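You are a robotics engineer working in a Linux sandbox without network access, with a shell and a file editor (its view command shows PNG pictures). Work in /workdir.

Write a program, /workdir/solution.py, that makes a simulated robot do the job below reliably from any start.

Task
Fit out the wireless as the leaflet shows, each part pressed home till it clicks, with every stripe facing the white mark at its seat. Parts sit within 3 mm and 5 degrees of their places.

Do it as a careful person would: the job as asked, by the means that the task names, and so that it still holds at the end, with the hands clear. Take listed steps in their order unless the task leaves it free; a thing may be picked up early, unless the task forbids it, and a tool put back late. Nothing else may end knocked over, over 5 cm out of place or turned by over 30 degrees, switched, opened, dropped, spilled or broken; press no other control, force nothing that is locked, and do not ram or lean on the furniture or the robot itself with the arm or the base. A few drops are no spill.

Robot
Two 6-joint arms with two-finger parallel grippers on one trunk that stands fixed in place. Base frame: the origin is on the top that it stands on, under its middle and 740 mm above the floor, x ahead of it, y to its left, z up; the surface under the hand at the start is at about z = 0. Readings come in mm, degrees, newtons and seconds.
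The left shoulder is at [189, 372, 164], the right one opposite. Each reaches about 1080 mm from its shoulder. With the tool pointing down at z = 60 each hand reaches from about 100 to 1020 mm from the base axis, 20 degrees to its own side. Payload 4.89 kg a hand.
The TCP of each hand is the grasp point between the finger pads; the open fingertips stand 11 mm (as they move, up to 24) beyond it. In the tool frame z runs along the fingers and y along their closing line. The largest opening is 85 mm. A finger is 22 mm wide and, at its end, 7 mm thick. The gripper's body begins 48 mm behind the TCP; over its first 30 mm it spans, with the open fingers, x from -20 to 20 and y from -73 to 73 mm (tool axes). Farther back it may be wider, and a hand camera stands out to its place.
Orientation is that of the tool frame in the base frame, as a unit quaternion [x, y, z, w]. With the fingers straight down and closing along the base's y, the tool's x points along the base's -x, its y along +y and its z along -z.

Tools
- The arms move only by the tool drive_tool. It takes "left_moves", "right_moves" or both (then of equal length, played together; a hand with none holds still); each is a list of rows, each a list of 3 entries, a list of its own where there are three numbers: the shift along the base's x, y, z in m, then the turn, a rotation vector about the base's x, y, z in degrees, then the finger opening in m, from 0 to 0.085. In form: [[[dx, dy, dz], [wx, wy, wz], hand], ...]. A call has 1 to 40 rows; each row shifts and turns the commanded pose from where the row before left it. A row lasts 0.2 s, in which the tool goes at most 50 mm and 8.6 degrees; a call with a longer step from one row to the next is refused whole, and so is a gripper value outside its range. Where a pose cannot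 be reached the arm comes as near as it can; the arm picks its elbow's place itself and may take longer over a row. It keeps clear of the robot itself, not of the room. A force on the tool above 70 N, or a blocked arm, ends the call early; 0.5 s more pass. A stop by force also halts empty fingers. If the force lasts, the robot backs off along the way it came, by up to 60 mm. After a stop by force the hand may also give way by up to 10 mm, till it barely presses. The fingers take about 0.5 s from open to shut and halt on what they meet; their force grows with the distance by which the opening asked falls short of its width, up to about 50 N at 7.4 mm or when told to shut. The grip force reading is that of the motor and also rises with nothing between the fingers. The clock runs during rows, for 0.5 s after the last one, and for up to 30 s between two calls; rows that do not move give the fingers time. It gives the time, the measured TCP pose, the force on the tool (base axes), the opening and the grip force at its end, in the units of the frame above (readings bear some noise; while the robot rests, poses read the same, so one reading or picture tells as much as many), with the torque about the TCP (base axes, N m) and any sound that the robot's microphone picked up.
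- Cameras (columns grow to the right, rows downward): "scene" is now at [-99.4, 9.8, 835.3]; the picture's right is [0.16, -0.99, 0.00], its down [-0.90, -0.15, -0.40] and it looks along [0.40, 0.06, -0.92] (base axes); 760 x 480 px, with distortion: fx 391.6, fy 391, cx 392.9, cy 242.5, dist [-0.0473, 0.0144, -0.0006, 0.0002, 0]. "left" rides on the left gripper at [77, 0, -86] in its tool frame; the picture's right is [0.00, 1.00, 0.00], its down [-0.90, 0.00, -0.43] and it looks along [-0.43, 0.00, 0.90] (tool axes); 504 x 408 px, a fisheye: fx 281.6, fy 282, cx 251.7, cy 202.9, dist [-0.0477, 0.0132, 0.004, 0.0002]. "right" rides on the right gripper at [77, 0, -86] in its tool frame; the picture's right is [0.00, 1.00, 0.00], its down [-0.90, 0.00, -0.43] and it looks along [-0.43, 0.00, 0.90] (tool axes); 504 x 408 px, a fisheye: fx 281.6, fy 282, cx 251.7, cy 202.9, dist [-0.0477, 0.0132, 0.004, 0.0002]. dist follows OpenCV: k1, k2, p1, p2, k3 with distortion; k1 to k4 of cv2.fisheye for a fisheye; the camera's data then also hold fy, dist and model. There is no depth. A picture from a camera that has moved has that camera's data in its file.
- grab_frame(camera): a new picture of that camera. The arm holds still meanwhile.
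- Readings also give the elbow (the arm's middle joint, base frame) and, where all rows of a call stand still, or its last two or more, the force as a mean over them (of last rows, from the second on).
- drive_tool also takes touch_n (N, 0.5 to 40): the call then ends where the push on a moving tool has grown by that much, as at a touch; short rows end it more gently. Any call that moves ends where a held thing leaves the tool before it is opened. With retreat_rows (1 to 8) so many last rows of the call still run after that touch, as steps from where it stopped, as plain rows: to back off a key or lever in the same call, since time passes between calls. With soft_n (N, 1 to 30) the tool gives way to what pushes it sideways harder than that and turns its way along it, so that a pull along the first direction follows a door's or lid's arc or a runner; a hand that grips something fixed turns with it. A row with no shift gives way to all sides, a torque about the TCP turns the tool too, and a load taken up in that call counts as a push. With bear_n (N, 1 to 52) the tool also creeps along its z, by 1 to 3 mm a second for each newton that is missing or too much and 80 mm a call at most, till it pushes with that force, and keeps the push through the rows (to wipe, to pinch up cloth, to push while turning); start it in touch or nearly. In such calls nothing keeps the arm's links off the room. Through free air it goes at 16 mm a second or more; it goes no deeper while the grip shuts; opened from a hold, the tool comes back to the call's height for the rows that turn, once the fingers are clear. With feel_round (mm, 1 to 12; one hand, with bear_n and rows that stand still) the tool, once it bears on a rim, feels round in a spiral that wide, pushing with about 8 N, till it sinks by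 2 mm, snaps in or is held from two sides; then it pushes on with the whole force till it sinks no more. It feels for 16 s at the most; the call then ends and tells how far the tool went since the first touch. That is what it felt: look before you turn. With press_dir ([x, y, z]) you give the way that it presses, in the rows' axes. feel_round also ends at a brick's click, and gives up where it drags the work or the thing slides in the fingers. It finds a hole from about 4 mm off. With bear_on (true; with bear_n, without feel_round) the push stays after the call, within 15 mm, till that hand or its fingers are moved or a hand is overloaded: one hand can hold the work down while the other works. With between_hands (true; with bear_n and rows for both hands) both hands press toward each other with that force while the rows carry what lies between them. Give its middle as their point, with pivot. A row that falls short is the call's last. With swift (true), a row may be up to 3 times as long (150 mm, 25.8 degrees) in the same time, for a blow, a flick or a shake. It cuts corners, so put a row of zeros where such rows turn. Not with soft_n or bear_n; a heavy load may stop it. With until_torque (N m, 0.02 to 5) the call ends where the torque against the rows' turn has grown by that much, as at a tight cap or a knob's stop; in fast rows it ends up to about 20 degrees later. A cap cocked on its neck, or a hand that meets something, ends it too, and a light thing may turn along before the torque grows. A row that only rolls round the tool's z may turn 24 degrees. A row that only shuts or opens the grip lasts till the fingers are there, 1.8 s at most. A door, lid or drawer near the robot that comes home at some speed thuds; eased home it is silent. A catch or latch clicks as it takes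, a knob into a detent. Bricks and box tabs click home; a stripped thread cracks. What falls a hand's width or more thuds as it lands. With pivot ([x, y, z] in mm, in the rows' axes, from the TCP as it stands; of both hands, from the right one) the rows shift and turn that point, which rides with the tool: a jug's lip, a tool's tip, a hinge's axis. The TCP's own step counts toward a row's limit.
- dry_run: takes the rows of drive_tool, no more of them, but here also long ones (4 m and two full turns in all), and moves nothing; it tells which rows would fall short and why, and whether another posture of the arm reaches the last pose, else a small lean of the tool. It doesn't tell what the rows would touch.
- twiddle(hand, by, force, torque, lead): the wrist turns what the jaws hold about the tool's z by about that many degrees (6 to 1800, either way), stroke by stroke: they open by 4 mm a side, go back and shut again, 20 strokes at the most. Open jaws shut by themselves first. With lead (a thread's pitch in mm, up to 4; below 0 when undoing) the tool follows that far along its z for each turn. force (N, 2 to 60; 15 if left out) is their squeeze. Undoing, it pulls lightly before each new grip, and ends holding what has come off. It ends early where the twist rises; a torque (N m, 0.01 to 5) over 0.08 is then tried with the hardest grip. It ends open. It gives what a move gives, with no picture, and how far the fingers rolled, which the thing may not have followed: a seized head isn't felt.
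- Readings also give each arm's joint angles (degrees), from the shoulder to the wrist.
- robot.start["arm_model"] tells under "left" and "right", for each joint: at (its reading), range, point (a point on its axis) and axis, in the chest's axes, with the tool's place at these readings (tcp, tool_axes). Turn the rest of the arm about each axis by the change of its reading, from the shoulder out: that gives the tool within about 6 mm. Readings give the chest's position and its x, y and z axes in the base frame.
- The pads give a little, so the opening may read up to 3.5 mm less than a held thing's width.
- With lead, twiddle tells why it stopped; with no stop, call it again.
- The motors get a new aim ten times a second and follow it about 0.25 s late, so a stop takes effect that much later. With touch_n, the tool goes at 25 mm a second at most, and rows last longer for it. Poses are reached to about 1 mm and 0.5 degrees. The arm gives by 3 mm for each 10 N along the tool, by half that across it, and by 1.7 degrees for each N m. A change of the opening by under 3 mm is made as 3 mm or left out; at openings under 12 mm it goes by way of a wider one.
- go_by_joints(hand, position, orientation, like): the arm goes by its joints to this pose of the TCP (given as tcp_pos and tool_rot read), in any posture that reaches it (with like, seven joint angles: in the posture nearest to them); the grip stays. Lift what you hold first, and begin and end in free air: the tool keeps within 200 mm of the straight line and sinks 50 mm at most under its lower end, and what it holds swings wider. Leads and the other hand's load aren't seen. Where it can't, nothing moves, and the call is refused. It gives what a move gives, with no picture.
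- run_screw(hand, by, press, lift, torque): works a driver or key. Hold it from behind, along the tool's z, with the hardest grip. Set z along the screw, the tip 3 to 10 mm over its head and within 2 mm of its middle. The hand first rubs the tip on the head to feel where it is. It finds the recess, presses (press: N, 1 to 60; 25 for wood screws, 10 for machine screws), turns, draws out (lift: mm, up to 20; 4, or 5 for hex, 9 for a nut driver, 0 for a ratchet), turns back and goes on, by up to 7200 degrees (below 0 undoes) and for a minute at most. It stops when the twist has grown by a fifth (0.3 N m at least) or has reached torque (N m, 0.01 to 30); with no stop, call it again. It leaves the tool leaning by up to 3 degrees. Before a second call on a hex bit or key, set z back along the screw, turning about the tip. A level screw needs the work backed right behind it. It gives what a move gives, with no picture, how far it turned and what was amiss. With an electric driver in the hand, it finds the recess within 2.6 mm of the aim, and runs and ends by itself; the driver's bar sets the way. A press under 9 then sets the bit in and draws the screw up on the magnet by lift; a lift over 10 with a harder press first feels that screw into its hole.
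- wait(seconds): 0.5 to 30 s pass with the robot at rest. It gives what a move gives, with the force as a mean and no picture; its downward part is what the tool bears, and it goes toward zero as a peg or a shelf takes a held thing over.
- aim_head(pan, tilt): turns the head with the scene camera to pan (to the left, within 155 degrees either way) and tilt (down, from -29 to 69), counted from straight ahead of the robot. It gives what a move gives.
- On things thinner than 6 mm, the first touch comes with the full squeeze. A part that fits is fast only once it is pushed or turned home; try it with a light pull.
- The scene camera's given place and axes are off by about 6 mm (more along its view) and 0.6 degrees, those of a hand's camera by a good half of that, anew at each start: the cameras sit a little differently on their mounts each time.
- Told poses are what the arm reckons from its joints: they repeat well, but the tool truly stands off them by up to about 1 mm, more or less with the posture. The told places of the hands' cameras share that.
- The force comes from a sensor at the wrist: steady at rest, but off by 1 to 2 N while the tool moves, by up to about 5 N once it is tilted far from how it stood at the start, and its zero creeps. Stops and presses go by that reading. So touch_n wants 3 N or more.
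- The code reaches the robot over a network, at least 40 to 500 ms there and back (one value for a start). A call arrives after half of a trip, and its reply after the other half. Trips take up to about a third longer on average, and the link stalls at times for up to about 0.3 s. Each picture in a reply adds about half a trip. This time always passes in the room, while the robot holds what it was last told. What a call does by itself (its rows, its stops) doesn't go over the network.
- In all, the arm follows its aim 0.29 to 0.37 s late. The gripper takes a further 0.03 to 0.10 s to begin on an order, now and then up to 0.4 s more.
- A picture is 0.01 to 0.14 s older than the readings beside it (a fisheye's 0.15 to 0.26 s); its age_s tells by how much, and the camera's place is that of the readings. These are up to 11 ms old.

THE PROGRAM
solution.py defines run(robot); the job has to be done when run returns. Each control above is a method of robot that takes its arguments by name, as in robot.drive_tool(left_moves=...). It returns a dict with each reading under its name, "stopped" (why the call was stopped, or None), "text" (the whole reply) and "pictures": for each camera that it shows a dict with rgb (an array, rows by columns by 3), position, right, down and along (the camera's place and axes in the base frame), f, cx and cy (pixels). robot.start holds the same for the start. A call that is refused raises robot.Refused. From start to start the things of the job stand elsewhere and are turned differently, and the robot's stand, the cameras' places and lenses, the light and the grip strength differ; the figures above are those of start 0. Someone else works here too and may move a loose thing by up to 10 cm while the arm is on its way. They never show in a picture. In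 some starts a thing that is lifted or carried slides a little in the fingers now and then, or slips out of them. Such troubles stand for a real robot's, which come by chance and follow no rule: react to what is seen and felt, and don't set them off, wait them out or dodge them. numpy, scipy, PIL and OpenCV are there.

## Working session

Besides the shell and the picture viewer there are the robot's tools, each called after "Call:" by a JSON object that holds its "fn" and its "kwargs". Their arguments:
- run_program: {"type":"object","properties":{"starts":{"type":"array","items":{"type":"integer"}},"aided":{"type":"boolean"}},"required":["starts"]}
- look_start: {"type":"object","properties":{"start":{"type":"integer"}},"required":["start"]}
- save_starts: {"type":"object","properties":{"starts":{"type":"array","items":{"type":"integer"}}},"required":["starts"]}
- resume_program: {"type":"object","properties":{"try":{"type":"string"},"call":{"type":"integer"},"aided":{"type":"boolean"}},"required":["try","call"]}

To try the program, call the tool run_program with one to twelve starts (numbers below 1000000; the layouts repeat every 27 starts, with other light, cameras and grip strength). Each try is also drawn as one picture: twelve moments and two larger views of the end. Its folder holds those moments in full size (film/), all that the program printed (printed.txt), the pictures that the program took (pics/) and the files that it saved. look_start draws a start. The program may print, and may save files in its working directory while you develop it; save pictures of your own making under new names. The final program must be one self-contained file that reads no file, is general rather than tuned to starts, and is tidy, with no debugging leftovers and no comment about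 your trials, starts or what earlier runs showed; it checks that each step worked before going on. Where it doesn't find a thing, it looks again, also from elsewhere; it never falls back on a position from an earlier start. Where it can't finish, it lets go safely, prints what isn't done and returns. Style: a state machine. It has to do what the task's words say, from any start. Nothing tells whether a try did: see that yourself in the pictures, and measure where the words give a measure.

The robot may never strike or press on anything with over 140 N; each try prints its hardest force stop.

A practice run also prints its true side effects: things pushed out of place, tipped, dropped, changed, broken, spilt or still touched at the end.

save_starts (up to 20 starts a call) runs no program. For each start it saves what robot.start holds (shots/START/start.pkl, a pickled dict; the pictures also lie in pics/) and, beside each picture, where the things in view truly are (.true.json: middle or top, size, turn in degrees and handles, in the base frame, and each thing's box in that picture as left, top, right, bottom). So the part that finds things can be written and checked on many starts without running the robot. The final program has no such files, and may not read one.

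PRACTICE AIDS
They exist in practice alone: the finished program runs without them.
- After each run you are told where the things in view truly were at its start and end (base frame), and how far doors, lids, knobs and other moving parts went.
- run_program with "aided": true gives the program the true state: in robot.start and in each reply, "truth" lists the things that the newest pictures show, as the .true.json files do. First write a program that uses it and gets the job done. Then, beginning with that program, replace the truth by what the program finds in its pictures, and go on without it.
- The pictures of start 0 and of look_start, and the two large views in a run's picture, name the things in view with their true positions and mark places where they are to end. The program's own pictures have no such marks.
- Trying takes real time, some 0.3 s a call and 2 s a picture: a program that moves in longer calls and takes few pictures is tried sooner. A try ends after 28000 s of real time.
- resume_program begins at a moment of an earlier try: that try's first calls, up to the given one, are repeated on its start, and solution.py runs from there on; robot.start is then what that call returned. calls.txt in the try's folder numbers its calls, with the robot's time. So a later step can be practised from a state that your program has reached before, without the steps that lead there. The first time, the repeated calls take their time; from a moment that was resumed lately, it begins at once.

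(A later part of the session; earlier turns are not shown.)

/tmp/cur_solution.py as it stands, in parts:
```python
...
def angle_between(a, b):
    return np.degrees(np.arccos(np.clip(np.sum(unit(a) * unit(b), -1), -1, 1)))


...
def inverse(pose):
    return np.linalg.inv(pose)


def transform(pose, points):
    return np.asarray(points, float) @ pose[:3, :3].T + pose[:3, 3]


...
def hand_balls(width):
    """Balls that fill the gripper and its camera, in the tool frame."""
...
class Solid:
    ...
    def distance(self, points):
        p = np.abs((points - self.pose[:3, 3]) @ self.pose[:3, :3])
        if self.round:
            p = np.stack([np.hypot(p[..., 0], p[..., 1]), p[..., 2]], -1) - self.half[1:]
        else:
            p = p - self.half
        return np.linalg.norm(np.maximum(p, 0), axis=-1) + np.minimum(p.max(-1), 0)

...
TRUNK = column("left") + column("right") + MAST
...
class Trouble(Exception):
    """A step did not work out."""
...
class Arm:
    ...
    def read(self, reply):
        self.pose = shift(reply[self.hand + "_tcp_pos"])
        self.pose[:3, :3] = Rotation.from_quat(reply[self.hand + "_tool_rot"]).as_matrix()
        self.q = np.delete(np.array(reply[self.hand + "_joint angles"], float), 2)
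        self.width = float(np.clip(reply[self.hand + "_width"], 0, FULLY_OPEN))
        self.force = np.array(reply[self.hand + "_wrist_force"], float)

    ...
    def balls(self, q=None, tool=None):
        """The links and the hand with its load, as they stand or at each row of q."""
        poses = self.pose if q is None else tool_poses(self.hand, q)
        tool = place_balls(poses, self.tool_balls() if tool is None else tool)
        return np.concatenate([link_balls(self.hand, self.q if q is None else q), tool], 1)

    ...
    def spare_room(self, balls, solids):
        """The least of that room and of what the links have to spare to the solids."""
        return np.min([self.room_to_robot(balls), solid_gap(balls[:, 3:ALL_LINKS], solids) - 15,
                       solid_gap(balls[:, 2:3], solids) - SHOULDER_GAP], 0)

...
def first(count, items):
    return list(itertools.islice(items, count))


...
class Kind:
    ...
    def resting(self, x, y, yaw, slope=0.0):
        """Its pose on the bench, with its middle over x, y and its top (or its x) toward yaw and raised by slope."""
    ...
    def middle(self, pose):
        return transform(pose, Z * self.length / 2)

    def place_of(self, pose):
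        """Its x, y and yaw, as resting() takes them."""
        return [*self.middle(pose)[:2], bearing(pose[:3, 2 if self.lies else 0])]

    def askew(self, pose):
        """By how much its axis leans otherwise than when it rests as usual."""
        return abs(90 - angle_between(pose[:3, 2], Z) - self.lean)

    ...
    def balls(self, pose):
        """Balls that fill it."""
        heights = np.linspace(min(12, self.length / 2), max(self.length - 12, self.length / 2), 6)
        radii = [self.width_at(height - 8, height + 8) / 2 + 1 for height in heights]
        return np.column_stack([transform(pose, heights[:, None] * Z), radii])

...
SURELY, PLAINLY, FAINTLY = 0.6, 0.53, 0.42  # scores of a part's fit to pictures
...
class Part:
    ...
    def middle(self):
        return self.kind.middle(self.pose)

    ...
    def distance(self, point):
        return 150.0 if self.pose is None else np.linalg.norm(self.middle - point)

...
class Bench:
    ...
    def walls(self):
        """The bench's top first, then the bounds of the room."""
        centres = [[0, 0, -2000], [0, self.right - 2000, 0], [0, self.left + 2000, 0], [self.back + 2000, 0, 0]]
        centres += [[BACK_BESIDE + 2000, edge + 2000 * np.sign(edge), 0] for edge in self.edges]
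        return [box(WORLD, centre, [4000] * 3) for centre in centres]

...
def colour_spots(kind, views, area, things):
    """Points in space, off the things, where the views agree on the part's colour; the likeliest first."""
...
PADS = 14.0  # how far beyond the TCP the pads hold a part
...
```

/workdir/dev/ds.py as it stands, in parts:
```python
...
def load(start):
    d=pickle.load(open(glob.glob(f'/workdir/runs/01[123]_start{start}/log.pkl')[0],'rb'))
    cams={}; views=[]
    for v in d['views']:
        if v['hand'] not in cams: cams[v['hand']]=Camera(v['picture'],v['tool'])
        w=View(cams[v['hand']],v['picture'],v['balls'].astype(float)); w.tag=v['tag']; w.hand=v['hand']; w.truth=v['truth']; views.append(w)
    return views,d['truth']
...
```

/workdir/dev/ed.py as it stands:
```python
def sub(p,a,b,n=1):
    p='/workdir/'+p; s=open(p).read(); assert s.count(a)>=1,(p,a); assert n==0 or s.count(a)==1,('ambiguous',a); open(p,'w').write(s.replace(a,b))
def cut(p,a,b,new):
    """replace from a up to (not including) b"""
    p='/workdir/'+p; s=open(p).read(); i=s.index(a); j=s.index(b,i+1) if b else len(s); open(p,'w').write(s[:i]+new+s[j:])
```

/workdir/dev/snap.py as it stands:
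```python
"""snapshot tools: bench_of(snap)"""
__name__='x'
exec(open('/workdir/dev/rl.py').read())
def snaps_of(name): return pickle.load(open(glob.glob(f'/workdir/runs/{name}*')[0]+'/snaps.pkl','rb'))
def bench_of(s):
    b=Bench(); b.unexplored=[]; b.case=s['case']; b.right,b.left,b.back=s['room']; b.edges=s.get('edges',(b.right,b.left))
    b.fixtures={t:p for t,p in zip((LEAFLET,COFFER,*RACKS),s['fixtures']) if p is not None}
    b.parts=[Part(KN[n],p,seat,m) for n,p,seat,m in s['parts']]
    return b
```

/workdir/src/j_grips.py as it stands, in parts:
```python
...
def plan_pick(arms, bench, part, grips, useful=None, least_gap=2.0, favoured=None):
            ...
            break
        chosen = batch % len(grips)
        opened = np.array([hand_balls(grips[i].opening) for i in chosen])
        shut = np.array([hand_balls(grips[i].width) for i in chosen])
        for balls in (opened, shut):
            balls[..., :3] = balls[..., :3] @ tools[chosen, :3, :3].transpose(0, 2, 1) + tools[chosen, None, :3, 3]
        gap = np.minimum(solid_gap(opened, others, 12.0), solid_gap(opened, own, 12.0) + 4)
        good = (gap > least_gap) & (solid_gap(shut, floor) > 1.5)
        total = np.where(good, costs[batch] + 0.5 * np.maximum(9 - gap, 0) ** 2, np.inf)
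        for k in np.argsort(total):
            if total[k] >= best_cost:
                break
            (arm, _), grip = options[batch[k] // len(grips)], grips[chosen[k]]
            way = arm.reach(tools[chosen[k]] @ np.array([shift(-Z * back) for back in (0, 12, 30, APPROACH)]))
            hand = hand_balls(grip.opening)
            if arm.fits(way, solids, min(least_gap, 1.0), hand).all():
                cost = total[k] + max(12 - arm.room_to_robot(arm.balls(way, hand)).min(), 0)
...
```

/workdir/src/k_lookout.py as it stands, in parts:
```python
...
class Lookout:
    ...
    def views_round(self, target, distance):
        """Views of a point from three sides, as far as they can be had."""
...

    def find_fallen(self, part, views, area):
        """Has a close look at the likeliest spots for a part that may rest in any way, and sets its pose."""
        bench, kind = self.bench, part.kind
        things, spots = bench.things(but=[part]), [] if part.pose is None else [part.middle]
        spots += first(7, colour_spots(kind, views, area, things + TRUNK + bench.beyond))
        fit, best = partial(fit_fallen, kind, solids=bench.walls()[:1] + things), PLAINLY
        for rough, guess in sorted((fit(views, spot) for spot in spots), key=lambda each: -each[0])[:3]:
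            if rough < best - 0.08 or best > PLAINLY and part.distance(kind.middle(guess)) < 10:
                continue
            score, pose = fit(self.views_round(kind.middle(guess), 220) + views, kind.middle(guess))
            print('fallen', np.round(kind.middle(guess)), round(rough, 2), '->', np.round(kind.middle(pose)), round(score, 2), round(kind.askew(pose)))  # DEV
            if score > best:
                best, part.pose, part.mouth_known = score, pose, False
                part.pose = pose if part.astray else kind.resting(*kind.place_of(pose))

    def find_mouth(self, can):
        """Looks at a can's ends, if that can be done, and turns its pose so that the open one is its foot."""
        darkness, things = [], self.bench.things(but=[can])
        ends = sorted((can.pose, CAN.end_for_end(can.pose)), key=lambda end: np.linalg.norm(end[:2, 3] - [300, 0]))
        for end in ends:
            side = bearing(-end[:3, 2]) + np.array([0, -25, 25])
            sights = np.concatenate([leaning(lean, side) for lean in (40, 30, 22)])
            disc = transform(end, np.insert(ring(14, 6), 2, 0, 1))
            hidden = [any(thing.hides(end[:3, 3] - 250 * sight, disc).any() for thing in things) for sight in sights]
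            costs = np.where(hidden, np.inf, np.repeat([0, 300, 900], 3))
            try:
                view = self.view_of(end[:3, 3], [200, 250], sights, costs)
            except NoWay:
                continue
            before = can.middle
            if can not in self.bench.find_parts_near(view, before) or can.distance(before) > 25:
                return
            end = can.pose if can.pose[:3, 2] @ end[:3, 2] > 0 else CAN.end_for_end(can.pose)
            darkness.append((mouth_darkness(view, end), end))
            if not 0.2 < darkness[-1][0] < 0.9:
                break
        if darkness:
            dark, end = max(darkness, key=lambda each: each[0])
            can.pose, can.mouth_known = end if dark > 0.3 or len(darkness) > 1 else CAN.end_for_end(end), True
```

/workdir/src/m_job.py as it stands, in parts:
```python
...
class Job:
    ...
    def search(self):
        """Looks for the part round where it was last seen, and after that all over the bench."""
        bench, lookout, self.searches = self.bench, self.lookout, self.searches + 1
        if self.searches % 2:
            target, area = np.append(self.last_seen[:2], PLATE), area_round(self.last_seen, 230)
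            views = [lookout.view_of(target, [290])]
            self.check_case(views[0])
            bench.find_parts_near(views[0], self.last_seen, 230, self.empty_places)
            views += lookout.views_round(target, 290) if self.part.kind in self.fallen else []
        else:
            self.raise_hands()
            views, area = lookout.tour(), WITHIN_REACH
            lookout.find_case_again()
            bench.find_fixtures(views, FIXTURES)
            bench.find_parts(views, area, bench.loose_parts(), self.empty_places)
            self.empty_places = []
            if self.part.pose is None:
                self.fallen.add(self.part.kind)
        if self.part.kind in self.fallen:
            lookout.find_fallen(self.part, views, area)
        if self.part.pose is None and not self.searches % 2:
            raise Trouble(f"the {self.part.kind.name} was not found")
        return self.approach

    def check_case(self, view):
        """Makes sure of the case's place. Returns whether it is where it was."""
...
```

View /workdir/v/a.png

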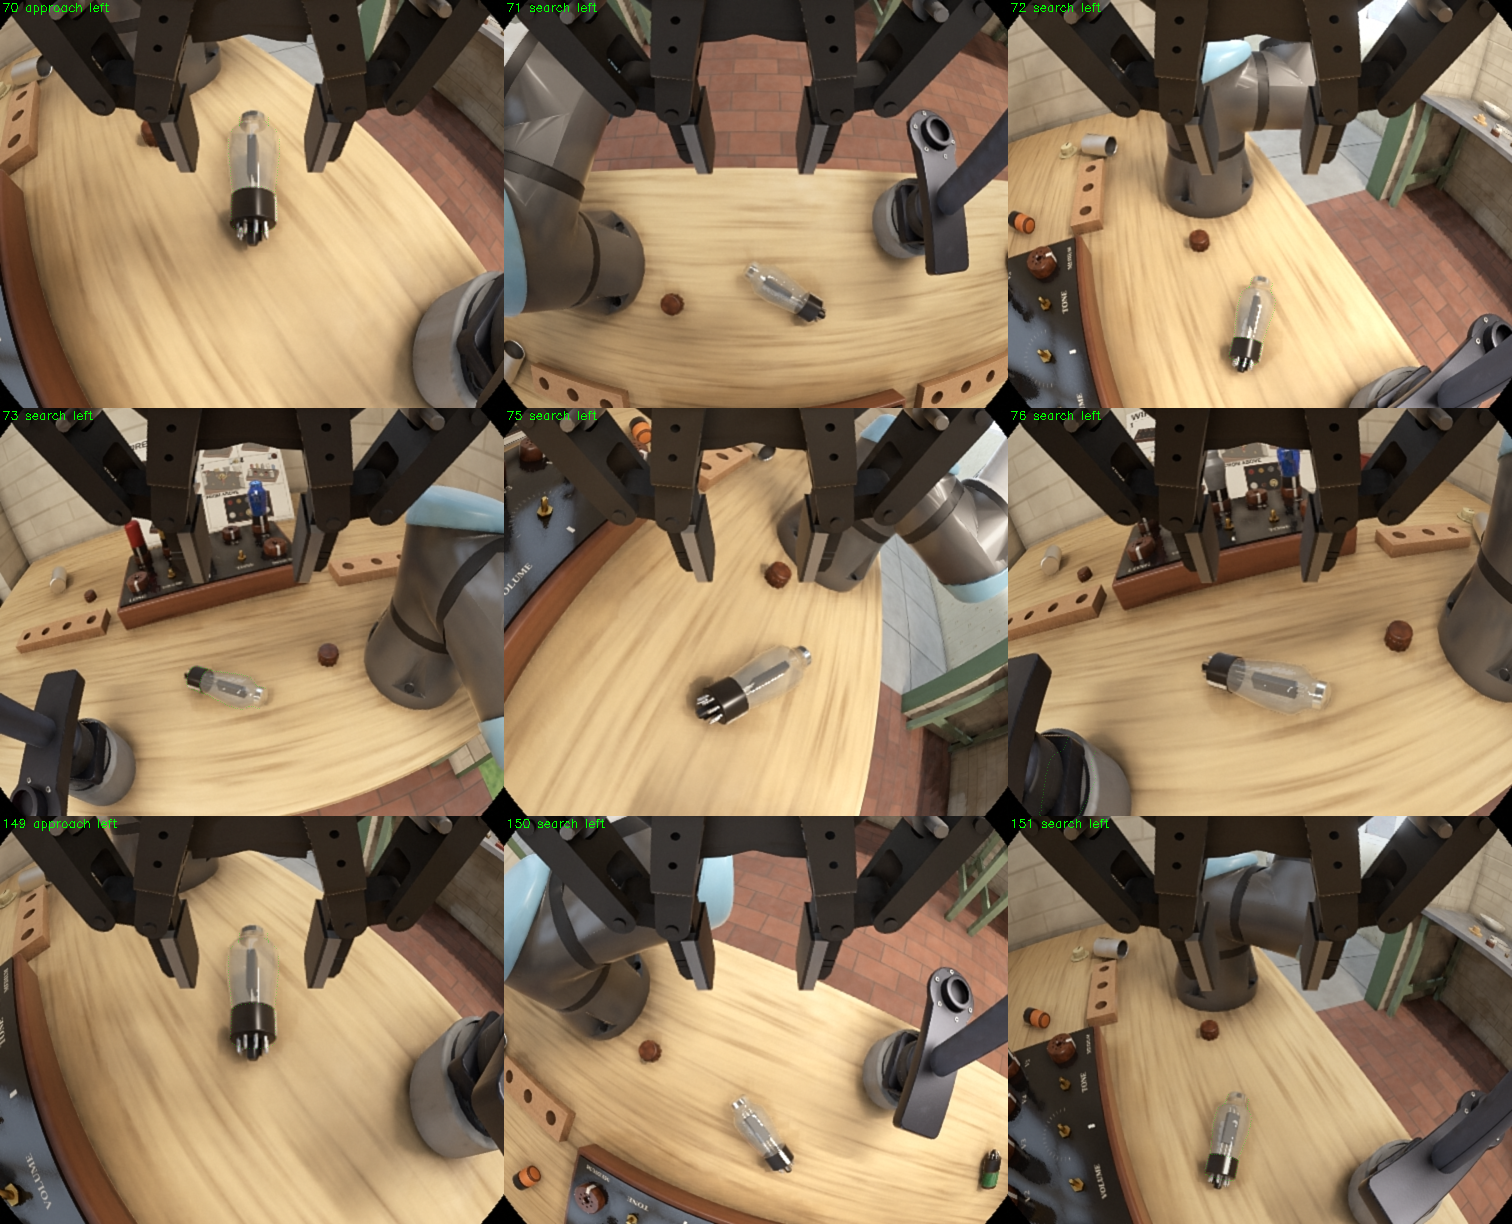

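```bash
cd /workdir && sed -n 185,200p src/c_arm.py && cat > /tmp/t/slips.py <<'E'
__name__='x'
exec(open('/workdir/dev/rl.py').read())
import re,os
for d in sorted(glob.glob('/workdir/runs/0[23][0-9]_start*')):
    if not os.path.exists(d+'/trace.txt') or d.split('/')[-1][:3] in('024','025','020'): continue
    n=0; step=''; last=''
    for l in open(d+'/trace.txt'):
        m=re.match(r'\[(\d+)s cpu\d+ #(\d+)\] (\w+) ?(.*)',l)
        if m: n=int(m[2]); step=m[4].strip() if m[3]=='next_step' else step
        if 'left the tool' in l: last=l.strip()[16:40]
        if 'slipped out' in l or (l.startswith('  found') and int(l.split()[2])>15):
            L=pickle.load(open(d+'/log.pkl','rb')); hs=[e for e in L[max(0,n-5):n] if e['hold']]; g=''
            if hs:
                H=hs[-1]['hold'][2]; g=f"held at {transform(inverse(H),Z*PADS).round()} axis/z {angle_between(H[:3,2],Z):.0f}"
            else:
                e=L[n-1]; T=inverse(e['part'])@e['tools'][e['hand']]; g=f"(approach) {transform(T,Z*(PADS+70)).round()} axis/z {angle_between(T[:3,2],Z):.0f} tool/down {angle_between(e['tools'][e['hand']][:3,2],-Z):.0f}"
            print(d[-11:],n,step,'|',l.strip()[:50],'|',last,g); last=''
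E
python3 /tmp/t/slips.py
```

```text
            gap[near] = np.minimum(gap[near], gaps.min(1))
    return gap


def column(hand):
    foot = shift([SHOULDER[0], SHOULDER[1] * (-1 if hand == "left" else 1), 0])
    return [cylinder(foot, 0, 100, 76), cylinder(foot, 0, 240, 62)]


MAST = [cylinder(np.eye(4), 0, 30, 40), cylinder(frame([10, 0, 0], [-0.23, 0, 1]), 0, 880, 25),
        box(np.eye(4), [-125, 0, 850], [130, 100, 110])]
TRUNK = column("left") + column("right") + MAST
COLUMN_BALLS = np.concatenate([beads([60, y, 25], [60, y, 190], 7, 60) for y in (-420, 420)]
                              + [beads([15, 0, 30], [-60, 0, 400], 9, 38)])
021_start32 84 green coil | pass_to_top: a part slipped out of the left hand | row 4 (left hand): the h held at [ 0.  0. 23.] axis/z 90
023_start46 42 grey valve | found 0.86 60 |  held at [ 0.  0. 23.] axis/z 90
023_start46 49 grey valve | found 0.92 100 |  held at [-0. -0. 23.] axis/z 90
023_start50 52 blue valve | found 0.73 59 |  held at [ 0.  0. 23.] axis/z 90
023_start50 57 blue valve | found 0.9 60 |  held at [ 0.  0. 23.] axis/z 90
023_start51 19 red valve | grasp: a part slipped out of the right hand | row 5 (right hand): the  (approach) [ 5.  4. 42.] axis/z 105 tool/down 20
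023_start52 51 blue valve | grasp: a part slipped out of the right hand | row 5 (right hand): the  held at [-0.  2. 69.] axis/z 179
023_start52 67 clear valve | found 0.56 64 |  held at [-1.  0. 24.] axis/z 90
023_start52 89 green coil | grasp: a part slipped out of the left hand | row 4 (left hand): the h held at [ 1.  1. 79.] axis/z 179
026_start59 38 gold valve | grasp: a part slipped out of the right hand | row 5 (right hand): the  held at [ 5. -2. 15.] axis/z 90
026_start60 20 red valve | found 0.86 20 |  held at [ 5.  2. 17.] axis/z 90
026_start61 56 grey valve | found 0.83 47 |  held at [ 0.  0. 23.] axis/z 90
026_start63 53 blue valve | found 0.9 73 |  held at [ 0.  0. 23.] axis/z 90
026_start63 134 dial | grasp: a part slipped out of the left hand | row 5 (left hand): the h held at [ 0. -1. 61.] axis/z 180
026_start66 87 green coil | pass_to_top: a part slipped out of the left hand | row 19 (left hand): the  held at [ 0.  0. 23.] axis/z 90
030_start90 42 grey valve | pass_to_top: a part slipped out of the right hand | row 15 (right hand): the held at [ 0. -0. 17.] axis/z 90
030_start92 30 gold valve | pass_to_top: a part slipped out of the right hand | row 4 (right hand): the  held at [ 0.  0. 23.] axis/z 90
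030_start92 71 clear valve | grasp: a part slipped out of the left hand | row 5 (left hand): the h held at [-0.  0. 70.] axis/z 180
030_start92 150 clear valve | grasp: a part slipped out of the left hand | row 5 (left hand): the h (approach) [-0. -0. 23.] axis/z 90 tool/down 5
030_start92 170 green coil | found 0.77 20 |  held at [-1.  1. 23.] axis/z 92
```

```bash
cd /workdir && cat dev/refall.py; python3 - <<'E'
exec(open('/workdir/dev/ed.py').read())
cut('src/k_lookout.py','    def find_fallen(','    def find_mouth(','''    def find_fallen(self, part, views, area, blank):
        """Has a close look at the likeliest spots for a part that may rest in any way, and sets its pose."""
        bench, kind = self.bench, part.kind
        things = bench.things(but=[part]) + TRUNK
        fit = partial(fit_fallen, kind, solids=bench.walls()[:1] + things)

        def look_closely(spot, best):
            score, pose = fit(self.views_round(spot, 220) + views, spot)
            print('fallen', np.round(spot), '->', np.round(kind.middle(pose)), round(score, 2), round(kind.askew(pose)))  # DEV
            if score > best:
                part.pose, part.mouth_known = pose, False
                part.pose = pose if part.astray else kind.resting(*kind.place_of(pose))
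            return max(score, best)

        best = PLAINLY if part.pose is None else look_closely(part.middle, PLAINLY)
        spots = [] if best > SURELY else first(7, colour_spots(kind, views, area, things + bench.beyond + blank))
        for rough, guess in sorted((fit(views, spot) for spot in spots), key=lambda each: -each[0])[:3]:
            if rough > best - 0.08 and (best == PLAINLY or part.distance(kind.middle(guess)) > 10):
                best = look_closely(kind.middle(guess), best)

''')
sub('src/m_job.py','''            self.empty_places = []
            if self.part.pose is None:
                self.fallen.add(self.part.kind)
        if self.part.kind in self.fallen:
            lookout.find_fallen(self.part, views, area)
        if self.part.pose is None and not self.searches % 2:
            raise Trouble(f"the {self.part.kind.name} was not found")
''','''            if self.part.pose is None:
                self.fallen.add(self.part.kind)
        if self.part.kind in self.fallen:
            lookout.find_fallen(self.part, views, area, self.empty_places)
        if not self.searches % 2:
            self.empty_places = []
            if self.part.pose is None:
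                raise Trouble(f"the {self.part.kind.name} was not found")
''')
sub('src/j_grips.py','''        total = np.where(good, costs[batch]''','''        for i, (arm, q) in enumerate(options):
            tried = good & (batch // len(grips) == i)
            if tried.any():
                good[tried] = arm.spare_room(arm.balls(q[chosen[tried]], hand_balls(0)), solids) > 0
        total = np.where(good, costs[batch]''')
E
```

```text
"""refall.py RUN.. : the rough stage of find_fallen again, on the searches after drops"""
_r=__import__('sys').argv[1:]
exec(open('/workdir/dev/snap.py').read())
import os
for d in sorted(sum([glob.glob(f'/workdir/runs/{a}*') for a in _r],[])):
  L,pics=rlog(d)
  for s in pickle.load(open(d+'/snaps.pkl','rb')):
    if 'FORCED' not in s['why'] and 'slipped' not in s['why']: continue
    b=bench_of(s); part=b.parts[s['part']]; k=part.kind; n=s['n']
    if os.environ.get('K') and k.name not in os.environ['K']: continue
    idx=list(itertools.takewhile(lambda i:L[i]['state']=='search',range(n,n+7))); vs=[rview(L,pics,i) for i in idx]
    at=k.middle(L[n-1]['tools'][s['hold'][0]]@s['hold'][1]) if 0 else k.middle(s['arms'][HANDS.index(s['hold'][0])][0]@s['hold'][1])
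    b.find_parts_near(vs[0],at,230); things=b.things(but=[part]); solids=b.walls()[:1]+things; t0=time.process_time()
    sp=([] if part.pose is None else [part.middle])+list(itertools.islice(colour_spots(k,vs[:4],area_round(at,230),things+TRUNK),7))
    fits=sorted([fit_fallen(k,vs[:4],x,solids) for x in sp],key=lambda f:-f[0]); out=[]
    ts=[t for i in idx for t in L[i]['truth'] if t['name']==tname(k)]
    for sc,p in fits[:3]:
        t=min(ts,key=lambda t:np.linalg.norm(t['centre']-k.middle(p))); e=np.linalg.norm(t['centre']-k.middle(p))
        out.append(f"{sc:.2f} e{e:.0f}"+(f" tilt {angle_between(p[:3,2],Z):.0f}/{t['tilt']}" if e<15 else ''))
    sc,p=fit_fallen(k,vs,k.middle(fits[0][1]),solids)
    print(d[-7:],n,k.name[:6],out,'close',round(sc,2),round(angle_between(p[:3,2],Z)),f'{time.process_time()-t0:.0f}s',flush=True)
```

```bash
cd /workdir && ls && wc -l src/* && ls dev && cat dev/refall.py && cat /tmp/t/meet1.py
```

```text
build.py
dev
mont.py
pics
runs
shots
solution.py
src
start0
v
   113 src/a_base.py
   198 src/c_arm.py
   130 src/d_camera.py
   377 src/e_motion.py
   114 src/f_sight.py
   100 src/g_case.py
   328 src/h_parts.py
   244 src/i_bench.py
    61 src/ia_fallen.py
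   202 src/j_grips.py
   158 src/k_lookout.py
   217 src/l_hands.py
   561 src/m_job.py
  2803 total
an_dry.py
an_dry2.py
calib.pkl
camx.py
canfit.py
collect1.py
ds.py
ed.py
exp_base.py
exp_dry3.py
fallenset.py
force_drop.txt
force_flip.txt
force_old.txt
force_recover.txt
harness.py
herr.py
holdset.pkl
holdset.py
kin0.py
mock.py
mocktest.py
mockturn.py
odd.py
poses.pkl
refall.py
resurvey.py
rl.py
show.py
slides.py
snap.py
stripe_set.py
summ.py
t1.py
t2.py
world.py
yerr.py
"""refall.py RUN.. : the rough stage of find_fallen again, on the searches after drops"""
_r=__import__('sys').argv[1:]
exec(open('/workdir/dev/snap.py').read())
import os
for d in sorted(sum([glob.glob(f'/workdir/runs/{a}*') for a in _r],[])):
  L,pics=rlog(d)
  for s in pickle.load(open(d+'/snaps.pkl','rb')):
    if 'FORCED' not in s['why'] and 'slipped' not in s['why']: continue
    b=bench_of(s); part=b.parts[s['part']]; k=part.kind; n=s['n']
    if os.environ.get('K') and k.name not in os.environ['K']: continue
    idx=list(itertools.takewhile(lambda i:L[i]['state']=='search',range(n,n+7))); vs=[rview(L,pics,i) for i in idx]
    at=k.middle(L[n-1]['tools'][s['hold'][0]]@s['hold'][1]) if 0 else k.middle(s['arms'][HANDS.index(s['hold'][0])][0]@s['hold'][1])
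    b.find_parts_near(vs[0],at,230); things=b.things(but=[part]); solids=b.walls()[:1]+things; t0=time.process_time()
    sp=([] if part.pose is None else [part.middle])+list(itertools.islice(colour_spots(k,vs[:4],area_round(at,230),things+TRUNK),7))
    fits=sorted([fit_fallen(k,vs[:4],x,solids) for x in sp],key=lambda f:-f[0]); out=[]
    ts=[t for i in idx for t in L[i]['truth'] if t['name']==tname(k)]
    for sc,p in fits[:3]:
        t=min(ts,key=lambda t:np.linalg.norm(t['centre']-k.middle(p))); e=np.linalg.norm(t['centre']-k.middle(p))
        out.append(f"{sc:.2f} e{e:.0f}"+(f" tilt {angle_between(p[:3,2],Z):.0f}/{t['tilt']}" if e<15 else ''))
    sc,p=fit_fallen(k,vs,k.middle(fits[0][1]),solids)
    print(d[-7:],n,k.name[:6],out,'close',round(sc,2),round(angle_between(p[:3,2],Z)),f'{time.process_time()-t0:.0f}s',flush=True)
exec(open('/workdir/dev/snap.py').read())
exec(open('/workdir/dev/mock.py').read())
import time,sys
def body_of(s,layout):
    b=bench_of(s); r=Mock(globals(),layout); body=Body(r,b)
    for a,(pose,q,w,o,load,sh,c,stop) in zip(body.arms,s['arms']):
        a.pose,a.q,a.width,a.opening,a.load,a.shunned,a.caution,a.stop=pose,q,w,o,load,list(sh),c,stop
        r.pose[a.hand]=pose; r.hold[a.hand]=w; r.r[a.hand+'_tcp_pos']=pose[:3,3]; r.r[a.hand+'_tool_rot']=Rotation.from_matrix(pose[:3,:3]).as_quat(); r.r[a.hand+'_joint angles']=np.insert(q,2,0); r.r[a.hand+'_width']=w
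    return body
if __name__!='lib':
  S=snaps_of('028_start78')
  for s in S:
    print(s['n'],s['why'],[(np.round(a[0][:3,3]),np.round(a[1]),len(a[5]),a[6],a[7]) for a in s['arms']])
    body=body_of(s,24); h=s['hold']; arm=body.left if h[0]=='left' else body.right; hold=Hold(arm,GREY,h[1],h[2],h[3])
    side = bearing(inverse(hold.pose)[:3, 2])
    grips = [top_grip(hold.kind, side + roll) for roll in range(0, 360, 30)]
    for grip, roll in zip(grips, range(0, 360, 30)): grip.cost = 4 * abs(np.cos(np.radians(roll)))
    for place,grip in first(8,plan_pass(arm,body.bench,hold.pose,grips,arm.other)):
        g=joint_angles(arm.hand,place@inverse(hold.pose))[0]; t=joint_angles(arm.other.hand,place@grip.tool@shift(-Z*APPROACH))[0]
        print('  ',np.round(place[:3,3]),np.round(place[:3,2],2),np.round(g),np.round(t), body.route(arm,g,False) is not None, body.route(arm.other,t,False) is not None,body.route(arm.other,t,True) is not None)
```

```bash
cd /workdir && cat src/k_lookout.py src/ia_fallen.py
```

```text
# ---------------------------------------------------------------- looking round

SURVEY_HEIGHT = 370.0
FROM_ABOVE = np.concatenate([[-Z], leaning(15, range(0, 360, 60)), leaning(30, range(30, 360, 60))])
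FROM_ABOVE_COSTS = 30 * angle_between(FROM_ABOVE, -Z)


class Lookout:
    """Takes the hand cameras where they are needed, and keeps what is known of the bench up to date."""

    def __init__(self, body, bench):
        self.body, self.bench, self.prints = body, bench, []

    def view_of(self, target, distances, sights=FROM_ABOVE, costs=FROM_ABOVE_COSTS, arms=None):
        goals = self.body.viewpoints(arms or self.body.arms, target, distances, sights, costs)
        return self.body.look(self.body.travel_to_any(goals, rest=3))

    def views_round(self, target, distance):
        """Views of a point from three sides, as far as they can be had."""
        views, asides = [], np.array([0, -25, 25, -50, 50])
        for side in (60, 180, 300):
            sights = np.concatenate([leaning(lean, side + asides) for lean in (34, 20)])
            with contextlib.suppress(NoWay):
                views.append(self.view_of(target, [distance], sights, np.add.outer([0, 700], 12 * abs(asides)).ravel()))
        return views

    def tour(self):
        """Views that between them show the whole bench, each taken where it adds most to those before."""
        body, solids = self.body, self.bench.solids()
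        cells = grid(np.arange(0, 661, 30), np.arange(-780, 781, 30), 20).reshape(-1, 3)
        need = np.where(np.abs(cells[:, 1]) < 660, 2.0, 0.7)

        def worth(eye):
            return np.clip((55 - angle_between(eye - cells, Z)) / 20, 0, 1)

        views, options = [body.look(arm) for arm in body.arms], []
        for arm, view in zip(body.arms, views):
            need -= np.minimum(need, view.shows(cells) * worth(view.eye))
            dx, dy, dyaw = body.rng.uniform(-1, 1, 3) * [20, 40, 20]
            poses = np.array([frame([x + dx, arm.side * y + dy, SURVEY_HEIGHT], -Z, heading(yaw + dyaw))
                              for x in (160, 250, 340, 430) for y in range(-40, 700, 90) for yaw in range(0, 360, 45)])
            q = arm.reach(poses)
            fingers = View(arm.camera, view.picture, place_balls(arm.pose, hand_balls(arm.width))[0]).blocked < 160
            for i in in_order(arm.travel_cost(q), lambda batch: arm.fits(q[batch], solids, TRANSIT_GAP)):
                eye = poses[i] @ arm.camera.mount
                links = np.concatenate([link_balls(arm.hand, q[i])[0], COLUMN_BALLS])
                shown = arm.camera.would_show(eye, cells, links, fingers)
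                options.append((arm, poses[i], q[i], shown * worth(eye[:3, 3])))
        for _ in range(11):
            gains = [np.minimum(shown, need).sum() / (1 + arm.travel_cost(q) / 2500) for arm, _, q, shown in options]
            if max(gains, default=0) < 15:
                break
            arm, pose, _, _ = options.pop(int(np.argmax(gains)))
            try:
                body.travel(arm, pose)
            except NoWay:
                continue
            views.append(body.look(arm))
            need -= np.minimum(need, views[-1].shows(cells) * worth(views[-1].eye))
        return views

    def calibrate(self):
        """Has each camera look at the sockets, turned three ways, and corrects its seat. Returns the views."""
        body, bench, views = self.body, self.bench, []
        for arm in body.arms:
            goals = first(60, body.viewpoints([arm], bench.case[:3, 3] + 60 * Z, [250], FROM_ABOVE, FROM_ABOVE_COSTS))
            for roll in (0, -120, 120):
                goals.sort(key=lambda goal: abs(arm.reach(goal[1])[0, 5] - roll)
                           + 2 * angle_between(goal[1][:3, :3] @ arm.camera.line_of_sight, -Z))
                views.append(body.look(body.travel_to_any(goals, rest=3)))
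        case = fit_case(views, bench.case, [socket_landmark(*socket) for socket in SOCKETS], [], 26, calibrate=True)
        if case is None:
            raise Trouble("the sockets were not made out")
        bench.case, self.prints = case, learn_prints(views, case, case_solids(case)[1:])
        return views

    def landmarks(self):
        """What can be seen of the case's marks, and what may stand in front of them."""
        bench = self.bench
        seated = [part for part in bench.parts if part.seat is not None]
        free = [socket for socket in SOCKETS if not any(np.allclose(part.seat[:2, 3], socket) for part in seated)]
        solids = [solid for part in seated for solid in part.kind.solids(bench.case @ part.seat)]
        solids += [box(bench.case, [x, y, PLATE + 6], [28, 28, 12]) for x, y in SOCKETS]
        return self.prints + [socket_landmark(*socket) for socket in free], solids

    def case_stayed(self, view, held=()):
        """Whether the view shows the case about where it was, or shows too little to tell; its pose is refined."""
        marks, solids = self.landmarks()
        solids += list(held)
        if sum(mark.in_sight(view, self.bench.case, solids) for mark in marks) < 3:
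            return True
        case = fit_case([view], self.bench.case, marks, solids, 6)
        if case is not None:
            self.bench.case = case
        return case is not None

    def find_case_again(self):
        """Finds the case anew, from above, after it was moved."""
        bench = self.bench
        x, y, yaw = *bench.case[:2, 3], bearing(bench.case[:3, 0])
        arms = [arm for arm in self.body.arms if not len(arm.load)]
        for offset in ([0, 0, 0], [-60, 70, 0], [-60, -70, 0]):
            view = self.view_of(np.array([x, y, PLATE]) + offset, [350], arms=arms)
            chart = Map([view], PLATE, (x - 340, x + 340, y - 340, y + 340), 5)
            place = chart.best(CASE_PATTERN, 15, yaw + np.arange(-64, 65, 8))[1]
            before, bench.case = bench.case, upright([place[0], place[1], 0], place[2])
            case = fit_case([view], bench.case, *self.landmarks(), 26)
            bench.case = before if case is None else case
            if case is not None:
                return
        raise Trouble("the case was not found again")

    def find_fallen(self, part, views, area, blank):
        """Has a close look at the likeliest spots for a part that may rest in any way, and sets its pose."""
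        bench, kind = self.bench, part.kind
        things = bench.things(but=[part]) + TRUNK
        fit = partial(fit_fallen, kind, solids=bench.walls()[:1] + things)

        def look_closely(spot, best):
            score, pose = fit(self.views_round(spot, 220) + views, spot)
            print('fallen', np.round(spot), '->', np.round(kind.middle(pose)), round(score, 2), round(kind.askew(pose)))  # DEV
            if score > best:
                part.pose, part.mouth_known = pose, False
                part.pose = pose if part.astray else kind.resting(*kind.place_of(pose))
            return max(score, best)

        best = PLAINLY if part.pose is None else look_closely(part.middle, PLAINLY)
        spots = [] if best > SURELY else first(7, colour_spots(kind, views, area, things + bench.beyond + blank))
        for rough, guess in sorted((fit(views, spot) for spot in spots), key=lambda each: -each[0])[:3]:
            if rough > best - 0.08 and (best == PLAINLY or part.distance(kind.middle(guess)) > 10):
                best = look_closely(kind.middle(guess), best)

    def find_mouth(self, can):
        """Looks at a can's ends, if that can be done, and turns its pose so that the open one is its foot."""
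        darkness, things = [], self.bench.things(but=[can])
        ends = sorted((can.pose, CAN.end_for_end(can.pose)), key=lambda end: np.linalg.norm(end[:2, 3] - [300, 0]))
        for end in ends:
            side = bearing(-end[:3, 2]) + np.array([0, -25, 25])
            sights = np.concatenate([leaning(lean, side) for lean in (40, 30, 22)])
            disc = transform(end, np.insert(ring(14, 6), 2, 0, 1))
            hidden = [any(thing.hides(end[:3, 3] - 250 * sight, disc).any() for thing in things) for sight in sights]
            costs = np.where(hidden, np.inf, np.repeat([0, 300, 900], 3))
            try:
                view = self.view_of(end[:3, 3], [200, 250], sights, costs)
            except NoWay:
                continue
            before = can.middle
            if can not in self.bench.find_parts_near(view, before) or can.distance(before) > 25:
                return
            end = can.pose if can.pose[:3, 2] @ end[:3, 2] > 0 else CAN.end_for_end(can.pose)
            darkness.append((mouth_darkness(view, end), end))
            if not 0.2 < darkness[-1][0] < 0.9:
                break
        if darkness:
            dark, end = max(darkness, key=lambda each: each[0])
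            can.pose, can.mouth_known = end if dark > 0.3 or len(darkness) > 1 else CAN.end_for_end(end), True


# ---------------------------------------------------------------- parts that have fallen

LEVELS = (0.0, RACK_TOP, PLATE, SOCKET_TOP)  # on which they may come to rest


def colour_spots(kind, views, area, things):
    """Points in space, off the things, where the views agree on the part's colour; the likeliest first."""
    cells = np.array([grid(np.arange(*area[:2], 7.0), np.arange(*area[2:], 7.0), z) for z in range(10, 91, 10)])
    likely, seen = np.zeros((2, *cells.shape[:3]), np.float32)
    for view in views:
        near = np.linalg.norm(cells - view.eye, axis=3) < 1.6 * view.eye[2]
        pixels = view.project(cells[near])
        shown = view.shows(cells[near], pixels)
        likely[near] += shown * lookup(view.layer(kind.fillings[-1][1]), pixels)
        seen[near] += shown
    likely = np.array([cv2.blur(level, (3, 3)) - cv2.blur(level, (17, 17)) for level in likely / np.maximum(seen, 2)])
    points = cells.reshape(-1, 3)[np.argsort(-likely, axis=None)[:min(4000, np.sum(likely > 0.15))]]
    points = points[solid_gap(np.insert(points, 3, 0, 1)[:, None], things) > 6]
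    while len(points):
        yield points[0]
        points = points[np.linalg.norm(points[:, :2] - points[0, :2], axis=1) > 40]


@lru_cache(1)
def stances(kind):
    """The ways in which a fallen part may rest on a level, or lean on something, round the origin."""
    slopes = (0, -12, 12, -25, 25) if kind.lies else (kind.side_lean - 90,)
    poses = [kind.resting(0, 0, yaw, slope) for slope in slopes for yaw in range(0, 360, 15)]
    poses = [shift(pose[:3, 2] * [along, along, 0]) @ pose for pose in poses
             for along in (np.arange(-0.4, 0.41, 0.1) * kind.length if kind.lies else [0])]
    on_end = [kind.resting(x, y, 0, lean - kind.lean) for lean in (90, -90) for x, y in [(0, 0), *ring(8, 6)]]
    return np.array(poses + on_end)


def fit_fallen(kind, views, spot, solids):
    """How plainly the views show the part at this spot, resting in any way on the solids; and its pose."""
    def judge(guess):
        score, pose = fit_and_score(kind, sightings, guess, (5, 5, 6, 7, 7))
        gap = solid_gap(place_balls(pose, kind.skin), solids)[0]
        if gap < -8:  # it has slid onto some known thing
            return 0.0, pose
        tipped = 0 if kind.lies else abs(kind.askew(pose) - kind.askew(guess))
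        return score - 0.02 * max(abs(gap) - 3, 0) - 0.005 * tipped, pose

    sightings = [(view, WORLD) for view in best_views(views, spot[None], 4)]
    guesses = np.concatenate([shift([*spot[:2], level]) @ stances(kind) for level in LEVELS])
    guesses = guesses[np.argsort(-colour_fits(kind, sightings, guesses))[:600]]
    guesses = guesses[np.abs(solid_gap(place_balls(guesses, kind.skin), solids)) < 7]
    fits = map(judge, unlike(kind, guesses, 14) if kind.lies else guesses[:40])
    return max(fits, key=lambda fit: fit[0], default=(0.0, shift(spot)))


def unlike(kind, poses, count):
    """The first of the poses, less those that lie nearly like one before them."""
    ends, chosen = place_balls(poses, np.array([[0, 0, 0, 0], [0, 0, kind.length, 0]])), []
    for i in range(len(poses)):
        if len(chosen) < count and np.all(np.linalg.norm(ends[chosen] - ends[i], axis=2).max(1) > 14):
            chosen.append(i)
    return poses[chosen]
```

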